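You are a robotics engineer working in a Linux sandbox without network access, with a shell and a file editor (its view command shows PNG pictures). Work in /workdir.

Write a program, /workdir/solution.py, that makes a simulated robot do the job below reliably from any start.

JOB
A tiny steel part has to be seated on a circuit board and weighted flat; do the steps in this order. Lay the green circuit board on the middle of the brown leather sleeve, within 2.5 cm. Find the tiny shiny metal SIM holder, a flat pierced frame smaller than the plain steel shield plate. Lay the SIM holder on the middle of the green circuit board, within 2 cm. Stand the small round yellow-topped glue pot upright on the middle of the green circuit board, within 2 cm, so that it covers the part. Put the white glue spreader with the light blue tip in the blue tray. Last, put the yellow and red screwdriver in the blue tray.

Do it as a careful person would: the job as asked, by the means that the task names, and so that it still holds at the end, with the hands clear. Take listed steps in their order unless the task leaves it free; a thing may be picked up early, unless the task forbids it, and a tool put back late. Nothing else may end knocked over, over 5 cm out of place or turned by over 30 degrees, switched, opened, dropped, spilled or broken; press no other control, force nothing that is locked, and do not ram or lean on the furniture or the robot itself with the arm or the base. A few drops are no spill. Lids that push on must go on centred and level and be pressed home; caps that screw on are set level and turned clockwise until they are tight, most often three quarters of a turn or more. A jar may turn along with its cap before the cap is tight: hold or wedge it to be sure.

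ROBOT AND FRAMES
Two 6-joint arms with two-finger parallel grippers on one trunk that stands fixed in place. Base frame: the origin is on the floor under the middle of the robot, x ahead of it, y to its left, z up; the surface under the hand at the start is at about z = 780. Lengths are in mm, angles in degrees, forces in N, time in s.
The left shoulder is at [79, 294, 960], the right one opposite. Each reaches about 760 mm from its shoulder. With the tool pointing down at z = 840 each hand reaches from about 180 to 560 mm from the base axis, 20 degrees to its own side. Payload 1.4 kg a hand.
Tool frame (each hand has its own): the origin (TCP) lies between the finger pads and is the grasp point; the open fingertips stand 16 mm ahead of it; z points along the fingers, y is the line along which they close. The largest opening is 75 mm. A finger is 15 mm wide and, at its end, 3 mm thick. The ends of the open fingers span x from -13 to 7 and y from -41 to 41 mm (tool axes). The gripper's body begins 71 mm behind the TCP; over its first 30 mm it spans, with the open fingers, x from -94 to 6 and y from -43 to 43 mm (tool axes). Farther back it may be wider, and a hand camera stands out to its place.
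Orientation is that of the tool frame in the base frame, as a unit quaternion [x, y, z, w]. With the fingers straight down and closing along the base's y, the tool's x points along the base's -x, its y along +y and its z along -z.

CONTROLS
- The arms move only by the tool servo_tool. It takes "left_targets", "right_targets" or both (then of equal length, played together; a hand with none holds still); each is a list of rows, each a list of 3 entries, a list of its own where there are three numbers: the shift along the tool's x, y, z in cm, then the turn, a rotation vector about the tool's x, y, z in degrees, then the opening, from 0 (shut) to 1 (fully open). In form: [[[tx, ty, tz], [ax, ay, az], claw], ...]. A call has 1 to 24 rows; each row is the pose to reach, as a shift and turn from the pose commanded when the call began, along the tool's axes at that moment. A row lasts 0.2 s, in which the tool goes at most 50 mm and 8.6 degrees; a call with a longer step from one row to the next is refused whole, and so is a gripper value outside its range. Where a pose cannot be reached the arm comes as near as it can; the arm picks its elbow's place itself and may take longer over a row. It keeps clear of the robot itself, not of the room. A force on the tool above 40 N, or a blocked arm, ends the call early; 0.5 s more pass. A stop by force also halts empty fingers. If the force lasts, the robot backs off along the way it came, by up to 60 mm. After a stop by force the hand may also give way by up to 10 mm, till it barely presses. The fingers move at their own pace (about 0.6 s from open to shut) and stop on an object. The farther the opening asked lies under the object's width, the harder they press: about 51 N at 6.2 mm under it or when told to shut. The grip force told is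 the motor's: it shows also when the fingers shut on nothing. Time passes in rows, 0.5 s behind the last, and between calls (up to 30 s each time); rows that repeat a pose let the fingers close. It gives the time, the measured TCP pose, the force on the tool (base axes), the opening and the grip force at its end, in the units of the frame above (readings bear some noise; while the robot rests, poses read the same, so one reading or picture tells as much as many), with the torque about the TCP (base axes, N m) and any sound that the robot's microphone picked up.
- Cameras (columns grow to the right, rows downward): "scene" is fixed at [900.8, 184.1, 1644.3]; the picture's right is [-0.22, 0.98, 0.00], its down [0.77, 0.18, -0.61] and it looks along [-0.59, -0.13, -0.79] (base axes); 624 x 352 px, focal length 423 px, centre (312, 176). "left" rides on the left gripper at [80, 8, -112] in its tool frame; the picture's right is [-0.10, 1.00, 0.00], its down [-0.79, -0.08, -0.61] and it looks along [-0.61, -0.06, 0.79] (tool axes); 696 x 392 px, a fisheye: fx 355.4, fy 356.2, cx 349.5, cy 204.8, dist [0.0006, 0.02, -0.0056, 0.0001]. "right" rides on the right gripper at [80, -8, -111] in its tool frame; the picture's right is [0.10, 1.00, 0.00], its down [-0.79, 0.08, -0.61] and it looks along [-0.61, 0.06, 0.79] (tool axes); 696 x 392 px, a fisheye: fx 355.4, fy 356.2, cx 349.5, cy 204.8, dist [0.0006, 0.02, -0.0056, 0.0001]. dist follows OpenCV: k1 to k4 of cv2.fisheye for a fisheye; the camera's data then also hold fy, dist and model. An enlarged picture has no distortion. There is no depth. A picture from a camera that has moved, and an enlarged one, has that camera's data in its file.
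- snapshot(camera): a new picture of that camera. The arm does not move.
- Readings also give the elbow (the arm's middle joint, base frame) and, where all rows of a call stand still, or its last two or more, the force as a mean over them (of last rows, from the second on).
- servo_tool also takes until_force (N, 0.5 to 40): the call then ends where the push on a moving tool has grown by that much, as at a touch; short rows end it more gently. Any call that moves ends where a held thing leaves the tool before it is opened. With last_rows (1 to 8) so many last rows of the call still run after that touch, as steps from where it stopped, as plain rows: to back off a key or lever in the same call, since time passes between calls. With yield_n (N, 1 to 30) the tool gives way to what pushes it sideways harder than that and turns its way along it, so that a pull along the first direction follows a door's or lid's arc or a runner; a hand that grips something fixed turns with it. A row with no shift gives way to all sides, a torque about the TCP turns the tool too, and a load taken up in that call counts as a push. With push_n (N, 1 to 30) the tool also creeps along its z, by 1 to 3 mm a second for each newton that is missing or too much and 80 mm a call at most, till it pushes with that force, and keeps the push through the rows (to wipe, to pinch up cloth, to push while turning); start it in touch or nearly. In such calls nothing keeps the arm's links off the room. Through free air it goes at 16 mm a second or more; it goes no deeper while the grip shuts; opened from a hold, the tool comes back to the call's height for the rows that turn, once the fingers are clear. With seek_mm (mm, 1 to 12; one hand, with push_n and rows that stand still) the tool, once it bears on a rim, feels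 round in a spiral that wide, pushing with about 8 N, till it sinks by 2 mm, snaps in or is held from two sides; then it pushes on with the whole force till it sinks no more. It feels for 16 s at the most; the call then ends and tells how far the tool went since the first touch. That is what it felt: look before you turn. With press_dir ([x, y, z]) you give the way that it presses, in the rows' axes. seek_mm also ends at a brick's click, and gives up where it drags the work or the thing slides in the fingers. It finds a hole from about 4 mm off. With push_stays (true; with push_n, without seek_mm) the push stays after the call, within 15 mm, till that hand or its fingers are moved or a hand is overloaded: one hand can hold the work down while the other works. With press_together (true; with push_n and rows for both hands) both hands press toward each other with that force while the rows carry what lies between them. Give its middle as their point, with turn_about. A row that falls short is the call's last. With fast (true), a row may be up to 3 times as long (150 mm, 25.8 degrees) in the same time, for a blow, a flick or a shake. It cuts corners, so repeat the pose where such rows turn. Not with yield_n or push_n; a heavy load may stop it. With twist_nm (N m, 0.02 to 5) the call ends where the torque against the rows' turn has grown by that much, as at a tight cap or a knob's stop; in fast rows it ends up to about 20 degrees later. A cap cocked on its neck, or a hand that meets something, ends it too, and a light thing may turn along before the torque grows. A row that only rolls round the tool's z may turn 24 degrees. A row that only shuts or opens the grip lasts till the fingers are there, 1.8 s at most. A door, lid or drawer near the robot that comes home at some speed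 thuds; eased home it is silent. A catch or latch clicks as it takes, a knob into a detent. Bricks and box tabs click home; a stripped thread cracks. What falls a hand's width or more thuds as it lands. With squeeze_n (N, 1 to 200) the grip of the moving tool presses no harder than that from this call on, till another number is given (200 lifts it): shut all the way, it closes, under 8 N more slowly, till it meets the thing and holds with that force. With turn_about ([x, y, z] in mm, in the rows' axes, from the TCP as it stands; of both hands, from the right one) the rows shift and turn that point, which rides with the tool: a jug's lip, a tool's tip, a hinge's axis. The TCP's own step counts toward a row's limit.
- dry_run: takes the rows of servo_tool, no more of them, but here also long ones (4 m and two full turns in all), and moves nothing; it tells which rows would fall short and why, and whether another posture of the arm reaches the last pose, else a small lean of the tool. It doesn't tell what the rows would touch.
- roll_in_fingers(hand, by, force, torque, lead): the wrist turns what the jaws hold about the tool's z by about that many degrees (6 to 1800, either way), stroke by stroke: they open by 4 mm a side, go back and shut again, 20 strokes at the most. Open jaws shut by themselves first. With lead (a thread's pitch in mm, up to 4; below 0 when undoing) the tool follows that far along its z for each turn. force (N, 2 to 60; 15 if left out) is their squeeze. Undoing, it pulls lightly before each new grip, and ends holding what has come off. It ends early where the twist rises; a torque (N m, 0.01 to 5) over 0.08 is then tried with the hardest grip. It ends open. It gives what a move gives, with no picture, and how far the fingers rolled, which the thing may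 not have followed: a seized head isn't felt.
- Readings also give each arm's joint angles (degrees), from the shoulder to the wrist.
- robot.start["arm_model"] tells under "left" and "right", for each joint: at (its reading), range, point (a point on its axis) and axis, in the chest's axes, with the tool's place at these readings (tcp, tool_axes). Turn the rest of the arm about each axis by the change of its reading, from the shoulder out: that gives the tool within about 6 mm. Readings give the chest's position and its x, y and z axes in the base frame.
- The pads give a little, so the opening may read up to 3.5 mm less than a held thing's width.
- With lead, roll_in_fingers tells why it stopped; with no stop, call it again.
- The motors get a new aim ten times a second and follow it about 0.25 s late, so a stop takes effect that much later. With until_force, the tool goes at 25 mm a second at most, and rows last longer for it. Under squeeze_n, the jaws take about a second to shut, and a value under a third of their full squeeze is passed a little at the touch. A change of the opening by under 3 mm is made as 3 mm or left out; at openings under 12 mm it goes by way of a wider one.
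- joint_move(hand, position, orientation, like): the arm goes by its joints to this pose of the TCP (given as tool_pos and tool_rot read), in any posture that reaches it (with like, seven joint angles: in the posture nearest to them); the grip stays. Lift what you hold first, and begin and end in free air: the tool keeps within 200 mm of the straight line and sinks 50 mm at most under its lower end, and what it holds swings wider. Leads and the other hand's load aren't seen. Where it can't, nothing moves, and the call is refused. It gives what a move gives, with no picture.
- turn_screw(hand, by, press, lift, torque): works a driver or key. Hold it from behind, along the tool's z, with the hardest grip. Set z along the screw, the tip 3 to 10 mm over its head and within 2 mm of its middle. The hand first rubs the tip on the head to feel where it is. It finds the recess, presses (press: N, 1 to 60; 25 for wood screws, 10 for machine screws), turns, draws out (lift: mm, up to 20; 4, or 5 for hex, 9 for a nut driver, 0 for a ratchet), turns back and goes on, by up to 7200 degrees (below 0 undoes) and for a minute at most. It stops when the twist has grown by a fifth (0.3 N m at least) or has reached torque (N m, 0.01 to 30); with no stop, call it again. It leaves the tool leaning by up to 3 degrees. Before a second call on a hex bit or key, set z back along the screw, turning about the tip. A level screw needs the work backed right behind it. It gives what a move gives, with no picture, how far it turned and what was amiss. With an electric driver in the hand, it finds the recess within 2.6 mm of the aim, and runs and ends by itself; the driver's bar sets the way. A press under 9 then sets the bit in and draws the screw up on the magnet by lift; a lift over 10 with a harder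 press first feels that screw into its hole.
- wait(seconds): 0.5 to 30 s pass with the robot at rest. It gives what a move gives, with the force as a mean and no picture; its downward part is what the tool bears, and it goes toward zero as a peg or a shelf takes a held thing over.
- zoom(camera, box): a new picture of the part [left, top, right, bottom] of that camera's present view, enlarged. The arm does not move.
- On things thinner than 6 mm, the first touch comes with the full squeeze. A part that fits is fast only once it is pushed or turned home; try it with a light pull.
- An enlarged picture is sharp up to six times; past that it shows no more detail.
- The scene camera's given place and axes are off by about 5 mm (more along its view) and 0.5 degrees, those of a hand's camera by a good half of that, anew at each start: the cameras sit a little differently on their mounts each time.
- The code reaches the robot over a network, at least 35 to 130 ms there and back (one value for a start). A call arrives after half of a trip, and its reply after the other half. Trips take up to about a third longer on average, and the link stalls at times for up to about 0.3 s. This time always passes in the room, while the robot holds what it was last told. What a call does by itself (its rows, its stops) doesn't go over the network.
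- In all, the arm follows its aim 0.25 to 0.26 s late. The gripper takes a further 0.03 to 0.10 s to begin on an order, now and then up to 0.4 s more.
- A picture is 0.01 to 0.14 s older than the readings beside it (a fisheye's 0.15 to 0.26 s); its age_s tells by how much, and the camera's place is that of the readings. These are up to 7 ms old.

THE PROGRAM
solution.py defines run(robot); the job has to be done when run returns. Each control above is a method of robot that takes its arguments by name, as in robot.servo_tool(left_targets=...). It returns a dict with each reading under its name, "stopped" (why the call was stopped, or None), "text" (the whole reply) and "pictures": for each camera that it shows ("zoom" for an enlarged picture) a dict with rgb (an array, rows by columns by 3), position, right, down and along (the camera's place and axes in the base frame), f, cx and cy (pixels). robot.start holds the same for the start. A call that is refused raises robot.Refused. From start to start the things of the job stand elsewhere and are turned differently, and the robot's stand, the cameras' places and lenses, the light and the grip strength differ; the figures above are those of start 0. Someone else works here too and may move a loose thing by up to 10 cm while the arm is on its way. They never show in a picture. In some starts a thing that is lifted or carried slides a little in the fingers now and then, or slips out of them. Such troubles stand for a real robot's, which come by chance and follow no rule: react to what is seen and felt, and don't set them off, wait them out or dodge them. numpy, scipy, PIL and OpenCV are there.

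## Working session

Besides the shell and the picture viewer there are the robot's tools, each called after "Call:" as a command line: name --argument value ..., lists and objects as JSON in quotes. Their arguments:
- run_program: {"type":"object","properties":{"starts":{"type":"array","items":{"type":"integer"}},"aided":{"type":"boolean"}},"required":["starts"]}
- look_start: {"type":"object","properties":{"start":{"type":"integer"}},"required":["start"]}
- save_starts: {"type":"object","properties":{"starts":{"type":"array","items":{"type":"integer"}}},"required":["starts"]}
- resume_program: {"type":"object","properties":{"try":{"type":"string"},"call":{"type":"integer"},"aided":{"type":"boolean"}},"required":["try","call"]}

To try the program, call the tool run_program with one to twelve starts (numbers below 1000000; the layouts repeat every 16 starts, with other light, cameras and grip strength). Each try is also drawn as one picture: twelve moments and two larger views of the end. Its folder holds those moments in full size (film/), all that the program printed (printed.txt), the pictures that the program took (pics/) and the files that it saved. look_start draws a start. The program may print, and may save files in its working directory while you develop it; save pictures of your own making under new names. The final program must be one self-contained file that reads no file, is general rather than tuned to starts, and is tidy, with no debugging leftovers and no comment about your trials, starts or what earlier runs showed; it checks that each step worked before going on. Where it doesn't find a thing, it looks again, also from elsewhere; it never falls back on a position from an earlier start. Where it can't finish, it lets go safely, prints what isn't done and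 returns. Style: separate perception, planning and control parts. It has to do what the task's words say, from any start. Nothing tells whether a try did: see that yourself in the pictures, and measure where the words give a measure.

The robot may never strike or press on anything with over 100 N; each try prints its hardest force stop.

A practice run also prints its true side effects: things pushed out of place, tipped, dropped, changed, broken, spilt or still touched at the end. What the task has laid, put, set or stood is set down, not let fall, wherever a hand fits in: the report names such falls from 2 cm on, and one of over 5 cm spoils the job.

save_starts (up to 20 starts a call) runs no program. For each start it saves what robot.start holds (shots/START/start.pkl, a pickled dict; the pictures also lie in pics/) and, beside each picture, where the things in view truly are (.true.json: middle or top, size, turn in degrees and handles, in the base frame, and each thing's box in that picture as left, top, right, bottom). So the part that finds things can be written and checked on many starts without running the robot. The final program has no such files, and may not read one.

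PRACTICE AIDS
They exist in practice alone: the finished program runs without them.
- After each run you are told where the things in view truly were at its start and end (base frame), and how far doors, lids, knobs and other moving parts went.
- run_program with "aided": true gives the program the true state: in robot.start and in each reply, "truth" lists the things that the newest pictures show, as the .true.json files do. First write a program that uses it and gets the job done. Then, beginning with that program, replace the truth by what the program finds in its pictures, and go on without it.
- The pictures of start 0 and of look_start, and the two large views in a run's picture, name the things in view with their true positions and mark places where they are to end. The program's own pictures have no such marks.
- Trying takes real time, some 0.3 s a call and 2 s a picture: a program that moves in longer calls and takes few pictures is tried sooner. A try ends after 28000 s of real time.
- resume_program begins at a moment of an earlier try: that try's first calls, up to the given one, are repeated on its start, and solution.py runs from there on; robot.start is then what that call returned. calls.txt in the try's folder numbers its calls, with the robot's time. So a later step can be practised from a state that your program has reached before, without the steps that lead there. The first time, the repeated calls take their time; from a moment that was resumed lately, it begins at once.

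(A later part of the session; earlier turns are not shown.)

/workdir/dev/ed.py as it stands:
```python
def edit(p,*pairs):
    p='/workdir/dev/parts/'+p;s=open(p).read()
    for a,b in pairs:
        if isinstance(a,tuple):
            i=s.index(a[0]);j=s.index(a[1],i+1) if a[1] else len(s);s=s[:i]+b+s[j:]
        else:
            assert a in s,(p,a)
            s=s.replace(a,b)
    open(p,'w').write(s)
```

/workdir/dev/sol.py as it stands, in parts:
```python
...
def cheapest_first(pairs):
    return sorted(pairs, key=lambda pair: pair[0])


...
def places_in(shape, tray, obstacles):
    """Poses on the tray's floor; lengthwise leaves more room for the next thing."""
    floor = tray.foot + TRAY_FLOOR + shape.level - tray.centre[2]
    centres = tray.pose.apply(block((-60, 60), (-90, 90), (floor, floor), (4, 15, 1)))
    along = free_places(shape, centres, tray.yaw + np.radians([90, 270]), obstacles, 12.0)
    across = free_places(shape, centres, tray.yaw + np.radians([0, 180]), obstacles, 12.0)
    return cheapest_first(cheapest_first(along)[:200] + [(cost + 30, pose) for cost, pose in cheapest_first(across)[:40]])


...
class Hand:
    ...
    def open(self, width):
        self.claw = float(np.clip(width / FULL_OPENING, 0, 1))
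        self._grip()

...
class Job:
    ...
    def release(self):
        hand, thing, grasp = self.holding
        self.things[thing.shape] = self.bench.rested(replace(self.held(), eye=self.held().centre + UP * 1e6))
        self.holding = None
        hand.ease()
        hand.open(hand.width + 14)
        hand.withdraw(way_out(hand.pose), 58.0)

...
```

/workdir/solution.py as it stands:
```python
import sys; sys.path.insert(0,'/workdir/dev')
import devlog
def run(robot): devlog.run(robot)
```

```bash
cd /workdir; sed -n 1380,1965p dev/sol.py | head -c 29500
```

```text
# Control: one hand
# ======================================================================================

class Setback(Exception):
    """Something went wrong that another attempt may put right."""


class Hand:
    """Moves an arm by true tool poses, correcting for its soft joints by readings and pictures."""

    MAX_ROWS = 24
    ROW_TURN = np.radians(7.0)

    def __init__(self, robot, name):
        self.robot, self.name = robot, name
        self.arm = ArmModel(robot.start, name)
        self._note(robot.start)
        self.command = self.reading
        self.claw = 1.0
        self.camera = HandCamera(robot, name, self.reading)
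        self.located = self.sure = self.parked = False
        self.tips_farther = 0.0

    @property
    def pose(self):
        return self.arm.true(self.reading)

    def is_near(self, goal, distance):
        shift, rotation = self.pose.gap(goal)
        return np.linalg.norm(shift) < distance and np.linalg.norm(rotation) < 0.35

    def _note(self, reply):
        rotation = Rotation.from_quat(reply[f"{self.name}_tool_rot"])
        self.reading = Pose(reply[f"{self.name}_tool_pos"], rotation.as_matrix())
        self.width = reply[f"{self.name}_grip_width"]

    def _play(self, commands, **options):
        self.parked = False
        for first in range(0, len(commands), self.MAX_ROWS):
            batch = commands[first:first + self.MAX_ROWS]
            steps = [self.command.inverse() @ command for command in batch]
            rows = [[(step.p / 10).tolist(), np.degrees(turn_vector(step.R)).tolist(), self.claw] for step in steps]
            try:
                reply = self.robot.servo_tool(**{f"{self.name}_targets": rows}, **options)
            except self.robot.Refused as refusal:
                raise Setback(f"a move was refused: {refusal}") from refusal
            self._note(reply)
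            self.command = self.reading if reply["stopped"] else batch[-1]
            if reply["stopped"]:
                raise Setback(reply["stopped"])

    def _follow(self, commands, pace):
        """Go along a line of commanded poses, easing in and out, at most pace mm a row."""
        gaps = [a.gap(b) for a, b in itertools.pairwise(commands)]
        efforts = [max(np.linalg.norm(shift) / pace, np.linalg.norm(rotation) / self.ROW_TURN, 1e-6)
                   for shift, rotation in gaps]
        marks = np.concatenate([[0], np.cumsum(efforts)])
        speeds = np.ones(int(np.ceil(marks[-1])) + (marks[-1] > 2))
        speeds[[0, -1]] = 0.5
        rows = []
        for mark in np.cumsum(speeds) / speeds.sum() * marks[-1]:
            k = min(np.searchsorted(marks, mark), len(gaps)) - 1
            share = (mark - marks[k]) / efforts[k]
            rows.append(commands[k].moved(share * gaps[k][0], share * gaps[k][1]))
        self._play(rows + rows[-1:])

    def nudge(self, shift, rotation=np.zeros(3), pace=8.0):
        primed = self.arm.primed(self.command, self.reading, self.reading.moved(shift, rotation))
        self._follow([self.command, primed, primed.moved(shift, rotation)], pace)

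    def travel(self, goal, obstacles, load=None):
        """Go to a pose in free air, over all obstacles. load: points of what is held (tool frame)."""
        points = hand_points(FULL_OPENING) if load is None else np.vstack([hand_points(FULL_OPENING), load])
        path = plan_path(self.arm, self.arm.true(self.command), goal, points, obstacles, 25.0)
        self._follow([self.arm.reading(pose) for pose in path], 32.0 if load is None else 20.0)

    def park(self, obstacles=None):
        """Go out of the scene camera's way."""
        if self.parked:
            return
        side = np.sign(self.arm.base[1])
        rest = Pose(self.arm.base * [1, 1, 0] + [160, 120 * side, TABLE_Z + 200], tool_axes(0.5 * side))
        self.claw = 1.0
        if obstacles is not None:
            self.travel(self.arm.true(rest), obstacles)
        try:
            self._note(self.robot.joint_move(hand=self.name, position=rest.p.tolist(),
                                             orientation=Rotation.from_matrix(rest.R).as_quat().tolist()))
            self.command = rest
        except self.robot.Refused:
            self._follow([self.command, rest], 32.0)
        self.parked = True

    def settle(self, goal, tolerance=1.5):
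        """Push the command on until the tool is at the goal; it may stay a little above it."""
        for _ in range(6):
            shift, rotation = self.pose.gap(goal)
            if np.hypot(*shift[:2]) < tolerance and -2 * tolerance < shift[2] < tolerance \
                    and np.linalg.norm(rotation) < 0.012 * tolerance:
                return
            self.nudge(0.9 * shift, 0.9 * rotation)
            if np.linalg.norm(self.command.p - self.reading.p) > 35:
                raise Setback("the hand does not follow its command")

    def lower(self, goal, feel=True):
        """Sink until the tool bears on something near the goal; without feel, stop just above it."""
        stalled = 0.0
        while True:
            shift, rotation = self.pose.gap(goal)
            height, push = -shift[2], self.reading.p[2] - self.command.p[2]
            if (stalled > 3 and push > 11 + 1.5 * max(height - 4, 0)) or (height < 1.5 and not feel):
                return
            if push > 30 or height < -20:
                raise Setback("the hand does not come down where it should")
            steer = 0.6 * (stalled < 8)
            step = np.clip(0.55 * height, 2.0 if feel else 1.2, 10.0)
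            self.nudge(np.append(steer * shift[:2], -step), steer * rotation)
            sunk = height - (self.pose.p[2] - goal.p[2])
            stalled = stalled + step - sunk if sunk < 0.45 * step else 0.0

    def ease(self):
        """Take the push off whatever the tool bears on."""
        push = self.reading.p[2] - self.command.p[2]
        if push > 6:
            self._follow([self.command, self.command.shifted(UP * (push - 5))], 8.0)

    def touch(self, level):
        """Learn from the fingertips resting at that level how far they are from the camera."""
        tips = self.pose.apply(TIP_CORNERS)
        ray = unit(tips[1] - self.camera.view.pose.p)
        farther = (level - tips[:, 2].min()) / ray[2]
        if self.sure and -3.5 < self.tips_farther + farther < 6.8:
            self.arm.shift += ray * farther
            self.camera.mount = self.camera.mount.shifted(-farther * ray @ self.pose.R)
            self.tips_farther += farther

    def withdraw(self, direction, distance):
        """Back away until the tool has truly gone that far."""
        start = self.pose
        for gone in (3.0, 10.0, distance):
            goal = self.arm.within_reach(start.shifted(direction * gone))
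            for _ in range(8):
                shift, rotation = self.pose.gap(goal)
                if shift @ direction < 0.25 * gone:
                    break
                self.nudge(0.8 * shift + 2 * direction, 0.5 * rotation, 4.0 + gone / 4)

    def open(self, width):
        self.claw = float(np.clip(width / FULL_OPENING, 0, 1))
        self._grip()

    def shut(self, squeeze):
        self.claw = 0.0
        self._grip(squeeze_n=squeeze)

    def _grip(self, **options):
        for _ in range(6):
            before = self.width
            self._play([self.command] * 3, **options)
            if abs(self.width - before) < 0.4 or abs(self.width - self.claw * FULL_OPENING) < 1:
                return

    def rest(self):
        """Wait until the arm has stopped creeping."""
        for _ in range(5):
            before = self.reading
            self._note(self.robot.wait(seconds=0.5))
            if np.linalg.norm(self.reading.p - before.p) < 0.8:
                return

    def look(self, cloth):
        """Take a picture and learn from it how far the readings are off."""
        self.rest()
        if not self.camera.mount_fitted and self.width > 25 and self.claw > 0:
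            self.camera.fit(self.width)
        true = self.camera.look(cloth, self.pose, self.width, not self.located)
        if true is None and self.located:
            true = self.camera.look(cloth, self.pose, self.width, True)
        if true is not None:
            self.arm.calibrate(self.reading, true)
            self.located = True
        self.sure = true is not None


# ======================================================================================
# Control: the job
# ======================================================================================

@dataclass(frozen=True)
class Step:
    """Bring a thing onto the middle of a base, to within `within` mm, or into the tray."""
    shape: Shape
    base: Shape
    within: float
    words: str


STEPS = (
    Step(BOARD, SLEEVE, 25.0, "lay the circuit board on the sleeve"),
    Step(SIM, BOARD, 20.0, "lay the SIM holder on the circuit board"),
    Step(POT, BOARD, 20.0, "stand the glue pot on the SIM holder"),
    Step(SPREADER, TRAY, 0.0, "put the glue spreader in the tray"),
    Step(SCREWDRIVER, TRAY, 0.0, "put the screwdriver in the tray"))
COVERING = 15.0
ATTEMPTS = 10


class Job:
    def __init__(self, robot):
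        self.bench = Bench(robot)
        self.things = self.bench.things
        self.hands = {name: Hand(robot, name) for name in HANDS}
        self.holding = None
        self.failures = collections.Counter()
        self.fallen = set()
        self.done = 0

    # ---- steps

    def work(self):
        """Work at the first step that is not seen to be done, as long as it has attempts left."""
        attempts = collections.Counter()
        while True:
            try:
                self.review()
                if self.done == len(STEPS) or attempts[self.done] >= ATTEMPTS:
                    return
                self.attempt(STEPS[self.done])
            except Setback as setback:
                print(f"setback: {setback}")
                self.let_go()
            attempts[self.done] += 1
            if attempts[self.done] > ATTEMPTS:
                return

    def attempt(self, step):
        """Move the step's thing once; a grasp that leads to a setback is remembered."""
        hand, plan = self.approach(step)
        try:
            self.pick(hand, step.shape, plan.grasp)
            self.deliver(hand, step, plan)
        except Setback:
            self.failures[hand.arm, plan.grasp.grip, plan.grasp.flip] += 1.0 if self.holding else 0.5
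            raise

    def review(self):
        """Look at the bench and count the steps that are done; those counted before must still hold."""
        self.park()
        self.bench.survey()
        self.locate(shape for step in STEPS[:self.done] for shape in (step.shape, step.base))
        self.done = next((k for k in range(self.done) if not self.achieved(STEPS[k], 0.9)), self.done)
        for step in STEPS[self.done:]:
            self.locate((step.shape, step.base))
            if step.shape in self.fallen or not self.achieved(step, 0.6):
                return
            print(f"done: {step.words}")
            self.done += 1

    def achieved(self, step, share):
        """Whether the step holds within that share of what it allows."""
        thing, base = self.things[step.shape], self.things[step.base]
        if step.base is TRAY:
            return base.distance(thing.corners(0)).max() < 0
        covering = step.shape is not POT or flat_distance(thing.centre, self.things[SIM].centre) < share * COVERING
        return covering and flat_distance(thing.centre, base.centre) < share * step.within

    def obstacles(self, but=None):
        return Obstacles(self.bench.others(but), self.bench.clutter, self.bench.contents, self.bench.table)

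    def places(self, step, obstacles):
        base = self.things[step.base]
        if step.base is TRAY:
            return places_in(step.shape, base, obstacles)
        if step.shape is POT:
            part = self.things[SIM]
            base = replace(part, centre=part.centre + 0.25 * (base.centre - part.centre) * [1, 1, 0])
        return places_on(step.shape, base)

    # ---- looking

    def park(self, but=None):
        obstacles = None if self.bench.clutter is None else self.obstacles()
        for hand in self.hands.values():
            if hand is not but:
                hand.park(obstacles)
                if not hand.camera.mount_fitted:
                    hand.camera.fit(hand.width)

    def locate(self, shapes):
        """Make sure of these things, from the top down; one that lies under another is taken to be there."""
        for shape in sorted(set(shapes), key=SHAPES.index, reverse=True):
            if not self.bench.is_covered(shape) and not self.bench.confirm(shape):
                self.hunt(shape)

    def nearest_hand(self, point):
        return min(self.hands.values(), key=lambda hand: flat_distance(hand.arm.base, point))

    def view_from_near(self, point):
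        hand = self.nearest_hand(point)
        self.park(but=hand)
        hand.travel(viewpoint(hand.arm, point), self.obstacles())
        hand.look(self.bench.cloth)
        return hand

    def hunt(self, shape):
        """Search with the hands' cameras, at the likeliest places first, until a sighting is certain."""
        leads = ([self.things[shape]] if shape in self.things else []) + self.bench.guesses(shape)
        stops = [(lead.centre, [lead]) for lead in leads] + [(point, []) for point in search_points()]
        best = None
        for point, guesses in stops:
            camera = self.view_from_near(point).camera
            for guess in guesses + self.bench.guesses_near(shape, camera.view, point):
                seen = camera.see(replace(guess, certain=False), 16.0)
                if seen and (best is None or seen.score > best.score):
                    best = seen
            if best and best.certain:
                break
        if best is None:
            raise Setback(f"the {shape.name} is nowhere to be seen")
        self.bench.enter(best)

    def triangulate(self, shape):
        """Measure the height of a thing that may lie on top of others."""
        first = self.things[shape]
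        hand = self.view_from_near(first.centre)
        thing = replace(first, centre=slide(first.centre, first.eye, TABLE_Z + shape.level + 10))
        for radius in (110.0, 10.0):
            seen = hand.camera.see(thing, radius)
            if seen is None:
                raise Setback(f"the {shape.name} is not where it was")
            thing = replace(seen, centre=sight_crossing(first, seen))
        if np.linalg.norm(thing.centre - slide(first.centre, first.eye, thing.centre[2])) > 8 \
                or not -6 < thing.foot - TABLE_Z < TALLEST:
            raise Setback(f"the {shape.name} has been moved")
        self.things[shape] = thing

    def sight(self, hand, shape, cover=(), needed=True):
        """Find a thing anew in the hand's latest picture. Gives how far it is seen to have moved."""
        last = self.things[shape]
        cover = [*cover, *self.bench.lying_on(last)]
        seen = hand.camera.see(last, 16.0, cover)
        if seen and shape.round:
            ray = unit(seen.centre - seen.eye)
            seen = replace(seen, centre=seen.eye + ray * (ray @ (last.centre - seen.eye)))
        elif seen is None and not shape.round:
            seen = hand.camera.see(last, 115.0, cover)
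            seen = seen and self.bench.rested(seen)
        if seen is None and not needed:
            return 0.0
        if seen is None:
            self.bench.missed.append(last)
            raise Setback(f"the {shape.name} is not where it was")
        if not hand.sure and np.linalg.norm(seen.centre - last.centre) < 16:
            hand.arm.shift += last.centre - seen.centre
            return 0.0
        self.things[shape] = seen
        return last.change(seen)

    # ---- picking

    def plan(self, step, hand):
        """The best plan of either arm; by way of the table if one arm alone does badly.

        Grips that have failed are avoided, and a hand that is already in place is favoured.
        """
        def bias(arm, grasp, pose):
            ready = hand is not None and hand.arm is arm and hand.is_near(grasp.vantage(pose), 45.0)
            return 20.0 * self.failures[arm, grasp.grip, grasp.flip] - 22.0 * ready

        thing, obstacles = self.things[step.shape], self.obstacles(but=step.shape)
        arms = [hand.arm for hand in self.hands.values()]
        places = self.places(step, obstacles)
        plans = [plan_move(arm, thing, places, obstacles, bias) for arm in arms]
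        if min(plan.cost for plan in plans) > RELAY_COST + 15:
            finisher = self.nearest_hand(self.things[step.base].centre).arm
            plans += [plan_relay(arm, finisher, thing, places, obstacles, bias) for arm in arms]
        best = min(plans, key=lambda plan: plan.cost)
        if best.grasp is None:
            raise Setback(f"the {step.shape.name} is out of reach")
        return best

    def approach(self, step):
        """Bring a hand above the thing, with a plan that fits what it sees from there."""
        shape, hand = step.shape, None
        self.fallen.discard(shape)
        if shape.round:
            self.triangulate(shape)
        for _ in range(5):
            plan = self.plan(step, hand)
            vantage = plan.arm.within_reach(plan.grasp.vantage(self.things[shape].pose))
            if hand and hand.arm is plan.arm and hand.is_near(vantage, 45.0):
                return hand, plan
            hand = self.hands[plan.arm.name]
            self.park(but=hand)
            hand.travel(vantage, self.obstacles())
            hand.look(self.bench.cloth)
            self.sight(hand, shape)
        raise Setback(f"the {shape.name} does not stay put")

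    def pick(self, hand, shape, grasp):
        grip = grasp.grip

        def goal(back=0.0):
            pose = self.things[shape].pose
            return hand.arm.within_reach((pose @ grasp.hold).shifted(back * grasp.approach(pose)))

        def check(needed):
            if self.sight(hand, shape, needed=needed) > 18:
                raise Setback(f"the {shape.name} has been moved")

        hand.open(grasp.opening)
        hand.settle(goal(20 + 0.5 * shape.size[2]), 2.5)
        for tries_left in range(3, -1, -1):
            hand.look(self.bench.cloth)
            check(needed=True)
            hand.settle(goal(8 + shape.size[2] * (not shape.round)))
            if grip.tip_gap:
                hand.settle(goal())
            else:
                hand.lower(goal())
            hand.look(self.bench.cloth)
            if not grip.tip_gap and self.things[shape].foot < TABLE_Z + 1:
                hand.touch(TABLE_Z)
            check(needed=False)
            miss = np.abs(goal().inverse().apply(hand.pose.p))
            if np.all(miss < (grip.tolerance, grip.slack - 2.5, 3.5)) or not tries_left:
                break
            hand.withdraw(grasp.approach(self.things[shape].pose), 12.0)
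        thing = self.things[shape]
        if not grip.tip_gap and not grip.pressing:
            hand.ease()
        hand.shut(grip.squeeze)
        held = hand.pose.inverse() @ thing.pose
        grasp.hold = Pose(held.p * [1, 0, 1], grasp.hold.R.T).inverse()
        self.holding = (hand, thing, grasp)
        self.check_hold()
        hand.withdraw(UP, 22.0)
        self.check_hold()

    def check_hold(self):
        hand, thing, grasp = self.holding
        if not -5.0 < hand.width - grasp.grip.width < 3.5:
            raise Setback(f"the {thing.shape.name} is not held: the fingers are {hand.width:.0f} mm apart")

    # ---- placing

    def carry(self, tool, obstacles):
        hand, thing, grasp = self.holding
        load = grasp.hold.inverse().apply(body_points(thing.shape))
        hand.travel(hand.arm.within_reach(tool), obstacles, load)
        self.check_hold()

    def held(self):
        """The held thing where the grasp puts it."""
        hand, thing, grasp = self.holding
        return thing.at(hand.pose @ grasp.hold.inverse())

    def choose_place(self, places, obstacles, near=None):
        hand, _, grasp = self.holding
        if near is not None:
            places = cheapest_first((cost + 0.1 * np.linalg.norm(near.p - pose.p)
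                                     + 10 * np.linalg.norm(near.R[:, 0] - pose.R[:, 0]), pose) for cost, pose in places)
        _, place = best_place(hand.arm, grasp, places, obstacles)
        if place is None:
            raise Setback("the place is out of reach")
        return place

    def deliver(self, hand, step, plan):
        place, obstacles = plan.place, self.obstacles(but=step.shape)
        del self.things[step.shape]
        if step.base is TRAY and not plan.relay:
            above = (place @ plan.grasp.hold).shifted(UP * 62)
            self.carry(over_cloth(hand.arm, hand.pose, above, self.bench.table), obstacles)
            hand.look(self.bench.cloth)
        for _ in range(0 if plan.relay else 4):
            tool = place @ plan.grasp.hold
            ahead = -unit(tool.R[:, 0] * [1, 1, 0])
            self.carry(tool.shifted(UP * 62 if step.base is TRAY else UP * 30 + ahead * 25), obstacles)
            hand.look(self.bench.cloth)
            moved = self.sight_tray(hand) if step.base is TRAY else self.sight_base(hand, step.base)
            obstacles = self.obstacles()
            place = self.choose_place(self.places(step, obstacles), obstacles, place)
            if moved < 25:
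                break
        self.set_down(place, obstacles)
        hand.look(self.bench.cloth)
        self.sight(hand, step.shape, needed=False)

    def sight_tray(self, hand):
        """Take note if the tray has been moved. Gives how far."""
        last = self.things[TRAY]
        cover = [self.held(), *self.bench.lying_on(last)]
        seen = hand.camera.see(last, 16.0, cover) or hand.camera.see(last, 115.0, cover)
        if seen is None or flat_distance(seen.centre, last.centre) < 16:
            return 0.0
        for rider in self.bench.lying_on(last):
            self.things[rider.shape] = rider.carried(last, seen)
        self.things[TRAY] = seen
        return last.change(seen)

    def sight_base(self, hand, shape):
        """Find the thing that is to be built on anew, with what lies on it. Gives how far it has moved."""
        before = self.things[shape]
        riders = self.bench.lying_on(before)
        moved = self.sight(hand, shape, [self.held()])
        for rider in riders:
            if moved > 6:
                rider = rider.carried(before, self.things[shape])
            seen = hand.sure and hand.camera.see(rider, 10.0, [self.held()])
            self.things[rider.shape] = seen or rider
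        if not all(self.achieved(earlier, 0.9) for earlier in STEPS[:self.done]):
            raise Setback("an earlier step has been undone")
        return moved

    def set_down(self, place, obstacles):
        hand, thing, grasp = self.holding
        if not hand.is_near(place @ grasp.hold, 60.0):
            self.carry((place @ grasp.hold).shifted(UP * 30), obstacles)
        hand.settle((place @ grasp.hold).shifted(UP * max(self.held().centre[2] - place.p[2] - 12, 16)), 3.0)
        hand.settle((place @ grasp.hold).shifted(UP * 12), 2.0)
        self.check_hold()
        hand.look(self.bench.cloth)
        expected = self.held()
        seen = hand.camera.see(expected, 12.0)
        if seen and not thing.shape.round and expected.change(seen) < 25:
            turned = wrap(seen.yaw - expected.yaw) * bool(thing.shape.period)
            grasp.hold = (hand.pose @ grasp.hold.inverse()).moved(
                seen.centre - expected.centre, UP * turned).inverse() @ hand.pose
        hand.lower(place @ grasp.hold, thing.shape not in (BOARD, SIM) or not hand.sure)
        self.release()

    def release(self):
        hand, thing, grasp = self.holding
        self.things[thing.shape] = self.bench.rested(replace(self.held(), eye=self.held().centre + UP * 1e6))
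        self.holding = None
        hand.ease()
        hand.open(hand.width + 14)
        hand.withdraw(way_out(hand.pose), 58.0)

    def put_back(self):
        """Set the held thing down where it came from, or on the bare table nearby."""
        hand, thing, grasp = self.holding
        if flat_distance(self.held().centre, thing.centre) < 15:
            hand.lower(thing.pose @ grasp.hold)
            self.release()
        else:
            obstacles = self.obstacles(but=thing.shape)
            places = relay_places(thing, hand.arm, obstacles)
            self.set_down(self.choose_place(places, obstacles, self.held().pose), obstacles)

    def let_go(self):
        """After a setback: set down what is still held, open the fingers and lift the hands."""
        if self.holding:
            hand, thing, grasp = self.holding
            with contextlib.suppress(Setback):
                self.check_hold()
                self.put_back()
        if self.holding:
            with contextlib.suppress(Setback):
                self.check_hold()
                hand.lower(hand.pose.shifted(UP * (TABLE_Z - self.held().foot)))
            self.fallen.add(thing.shape)
            self.things.setdefault(thing.shape, thing)
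            self.holding = None
        for hand in self.hands.values():
            if not hand.parked:
                with contextlib.suppress(Setback):
                    hand.ease()
                    hand.open(max(hand.width + 14, 30))
                    hand.withdraw(way_out(hand.pose), 30.0)


def run(robot):
    job = Job(robot)
    try:
        job.work()
    except (robot.Refused, ArithmeticError, LookupError, ValueError, cv2.error) as error:
        print(f"cannot go on: {error!r}")
        job.let_go()
    with contextlib.suppress(Setback):
        job.park()
    for step in STEPS[job.done:]:
        print(f"not done: {step.words}")
```

```bash
cd /workdir; awk 'length>120{print FILENAME": "FNR": "length}' dev/parts/*.py
for f in dev/parts/*.py; do echo "$f head-blank: $(head -3 $f | grep -c '^$') tail-blank: $(tail -3 $f | grep -c '^$')"; done
python - <<'E'
import ast,re,collections
src=open('/workdir/dev/sol.py').read()
t=ast.parse(src)
names=collections.Counter(re.findall(r'[A-Za-z_]\w*',src))
for n in ast.walk(t):
    if isinstance(n,(ast.FunctionDef,ast.ClassDef)) and names[n.name]<2: print('unused def',n.name)
    if isinstance(n,ast.Assign):
        for tg in n.targets:
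            for x in ast.walk(tg):
                if isinstance(x,ast.Name) and names[x.id]<2: print('unused name',x.id)
                if isinstance(x,ast.Attribute) and names[x.attr]<2: print('unused attr',x.attr)
    if isinstance(n,(ast.Import,ast.ImportFrom)):
        for a in n.names:
            if names[a.asname or a.name]<2: print('unused import',a.name)
for f in ast.walk(t):
    if isinstance(f,ast.FunctionDef):
        loads={x.id for x in ast.walk(f) if isinstance(x,ast.Name) and isinstance(x.ctx,ast.Load)}
        stores={x.id for x in ast.walk(f) if isinstance(x,ast.Name) and isinstance(x.ctx,ast.Store)}|{a.arg for a in f.args.args}
        u=stores-loads-{'_','self'}
        if u: print(f.name,u)
E
```

```text
dev/parts/60_plan.py: 146: 122
dev/parts/10_geometry.py head-blank: 1 tail-blank: 1
dev/parts/20_camera.py head-blank: 1 tail-blank: 1
dev/parts/30_gripper.py head-blank: 1 tail-blank: 1
dev/parts/40_things.py head-blank: 1 tail-blank: 0
dev/parts/45_eyes.py head-blank: 2 tail-blank: 0
dev/parts/47_bench.py head-blank: 2 tail-blank: 1
dev/parts/50_model.py head-blank: 1 tail-blank: 1
dev/parts/55_obstacles.py head-blank: 2 tail-blank: 0
dev/parts/60_plan.py head-blank: 2 tail-blank: 0
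dev/parts/70_hand.py head-blank: 2 tail-blank: 0
dev/parts/80_job.py head-blank: 2 tail-blank: 0
unused def __matmul__
refine {'row'}
release {'grasp'}
let_go {'grasp'}
```

```bash
cd /workdir; cat > dev/build.sh <<'E'
#!/bin/bash
cd /workdir; python - <<'P'
import glob
open('dev/sol.py','w').write('\n\n\n'.join(open(f).read().strip('\n') for f in sorted(glob.glob('dev/parts/*.py')))+'\n')
P
E
python - <<'E'
import sys; sys.path.insert(0,'/workdir/dev')
from ed import edit
edit('60_plan.py',("""    return cheapest_first(cheapest_first(along)[:200] + [(cost + 30, pose) for cost, pose in cheapest_first(across)[:40]])""",
"""    across = [(cost + 30, pose) for cost, pose in across]
    return cheapest_first(cheapest_first(along)[:200] + cheapest_first(across)[:40])"""))
edit('80_job.py',("""    def release(self):
        hand, thing, grasp = self.holding""","""    def release(self):
        hand, thing, _ = self.holding"""),
("""        if self.holding:
            hand, thing, grasp = self.holding
            with contextlib""","""        if self.holding:
            hand, thing, _ = self.holding
            with contextlib"""))
E
dev/build.sh; awk 'length>120' dev/sol.py; python -c "import ast;ast.parse(open('/workdir/dev/sol.py').read())"; cp dev/sol.py solution.py; wc solution.py
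```

```text
 1963 10183 89330 solution.py
```

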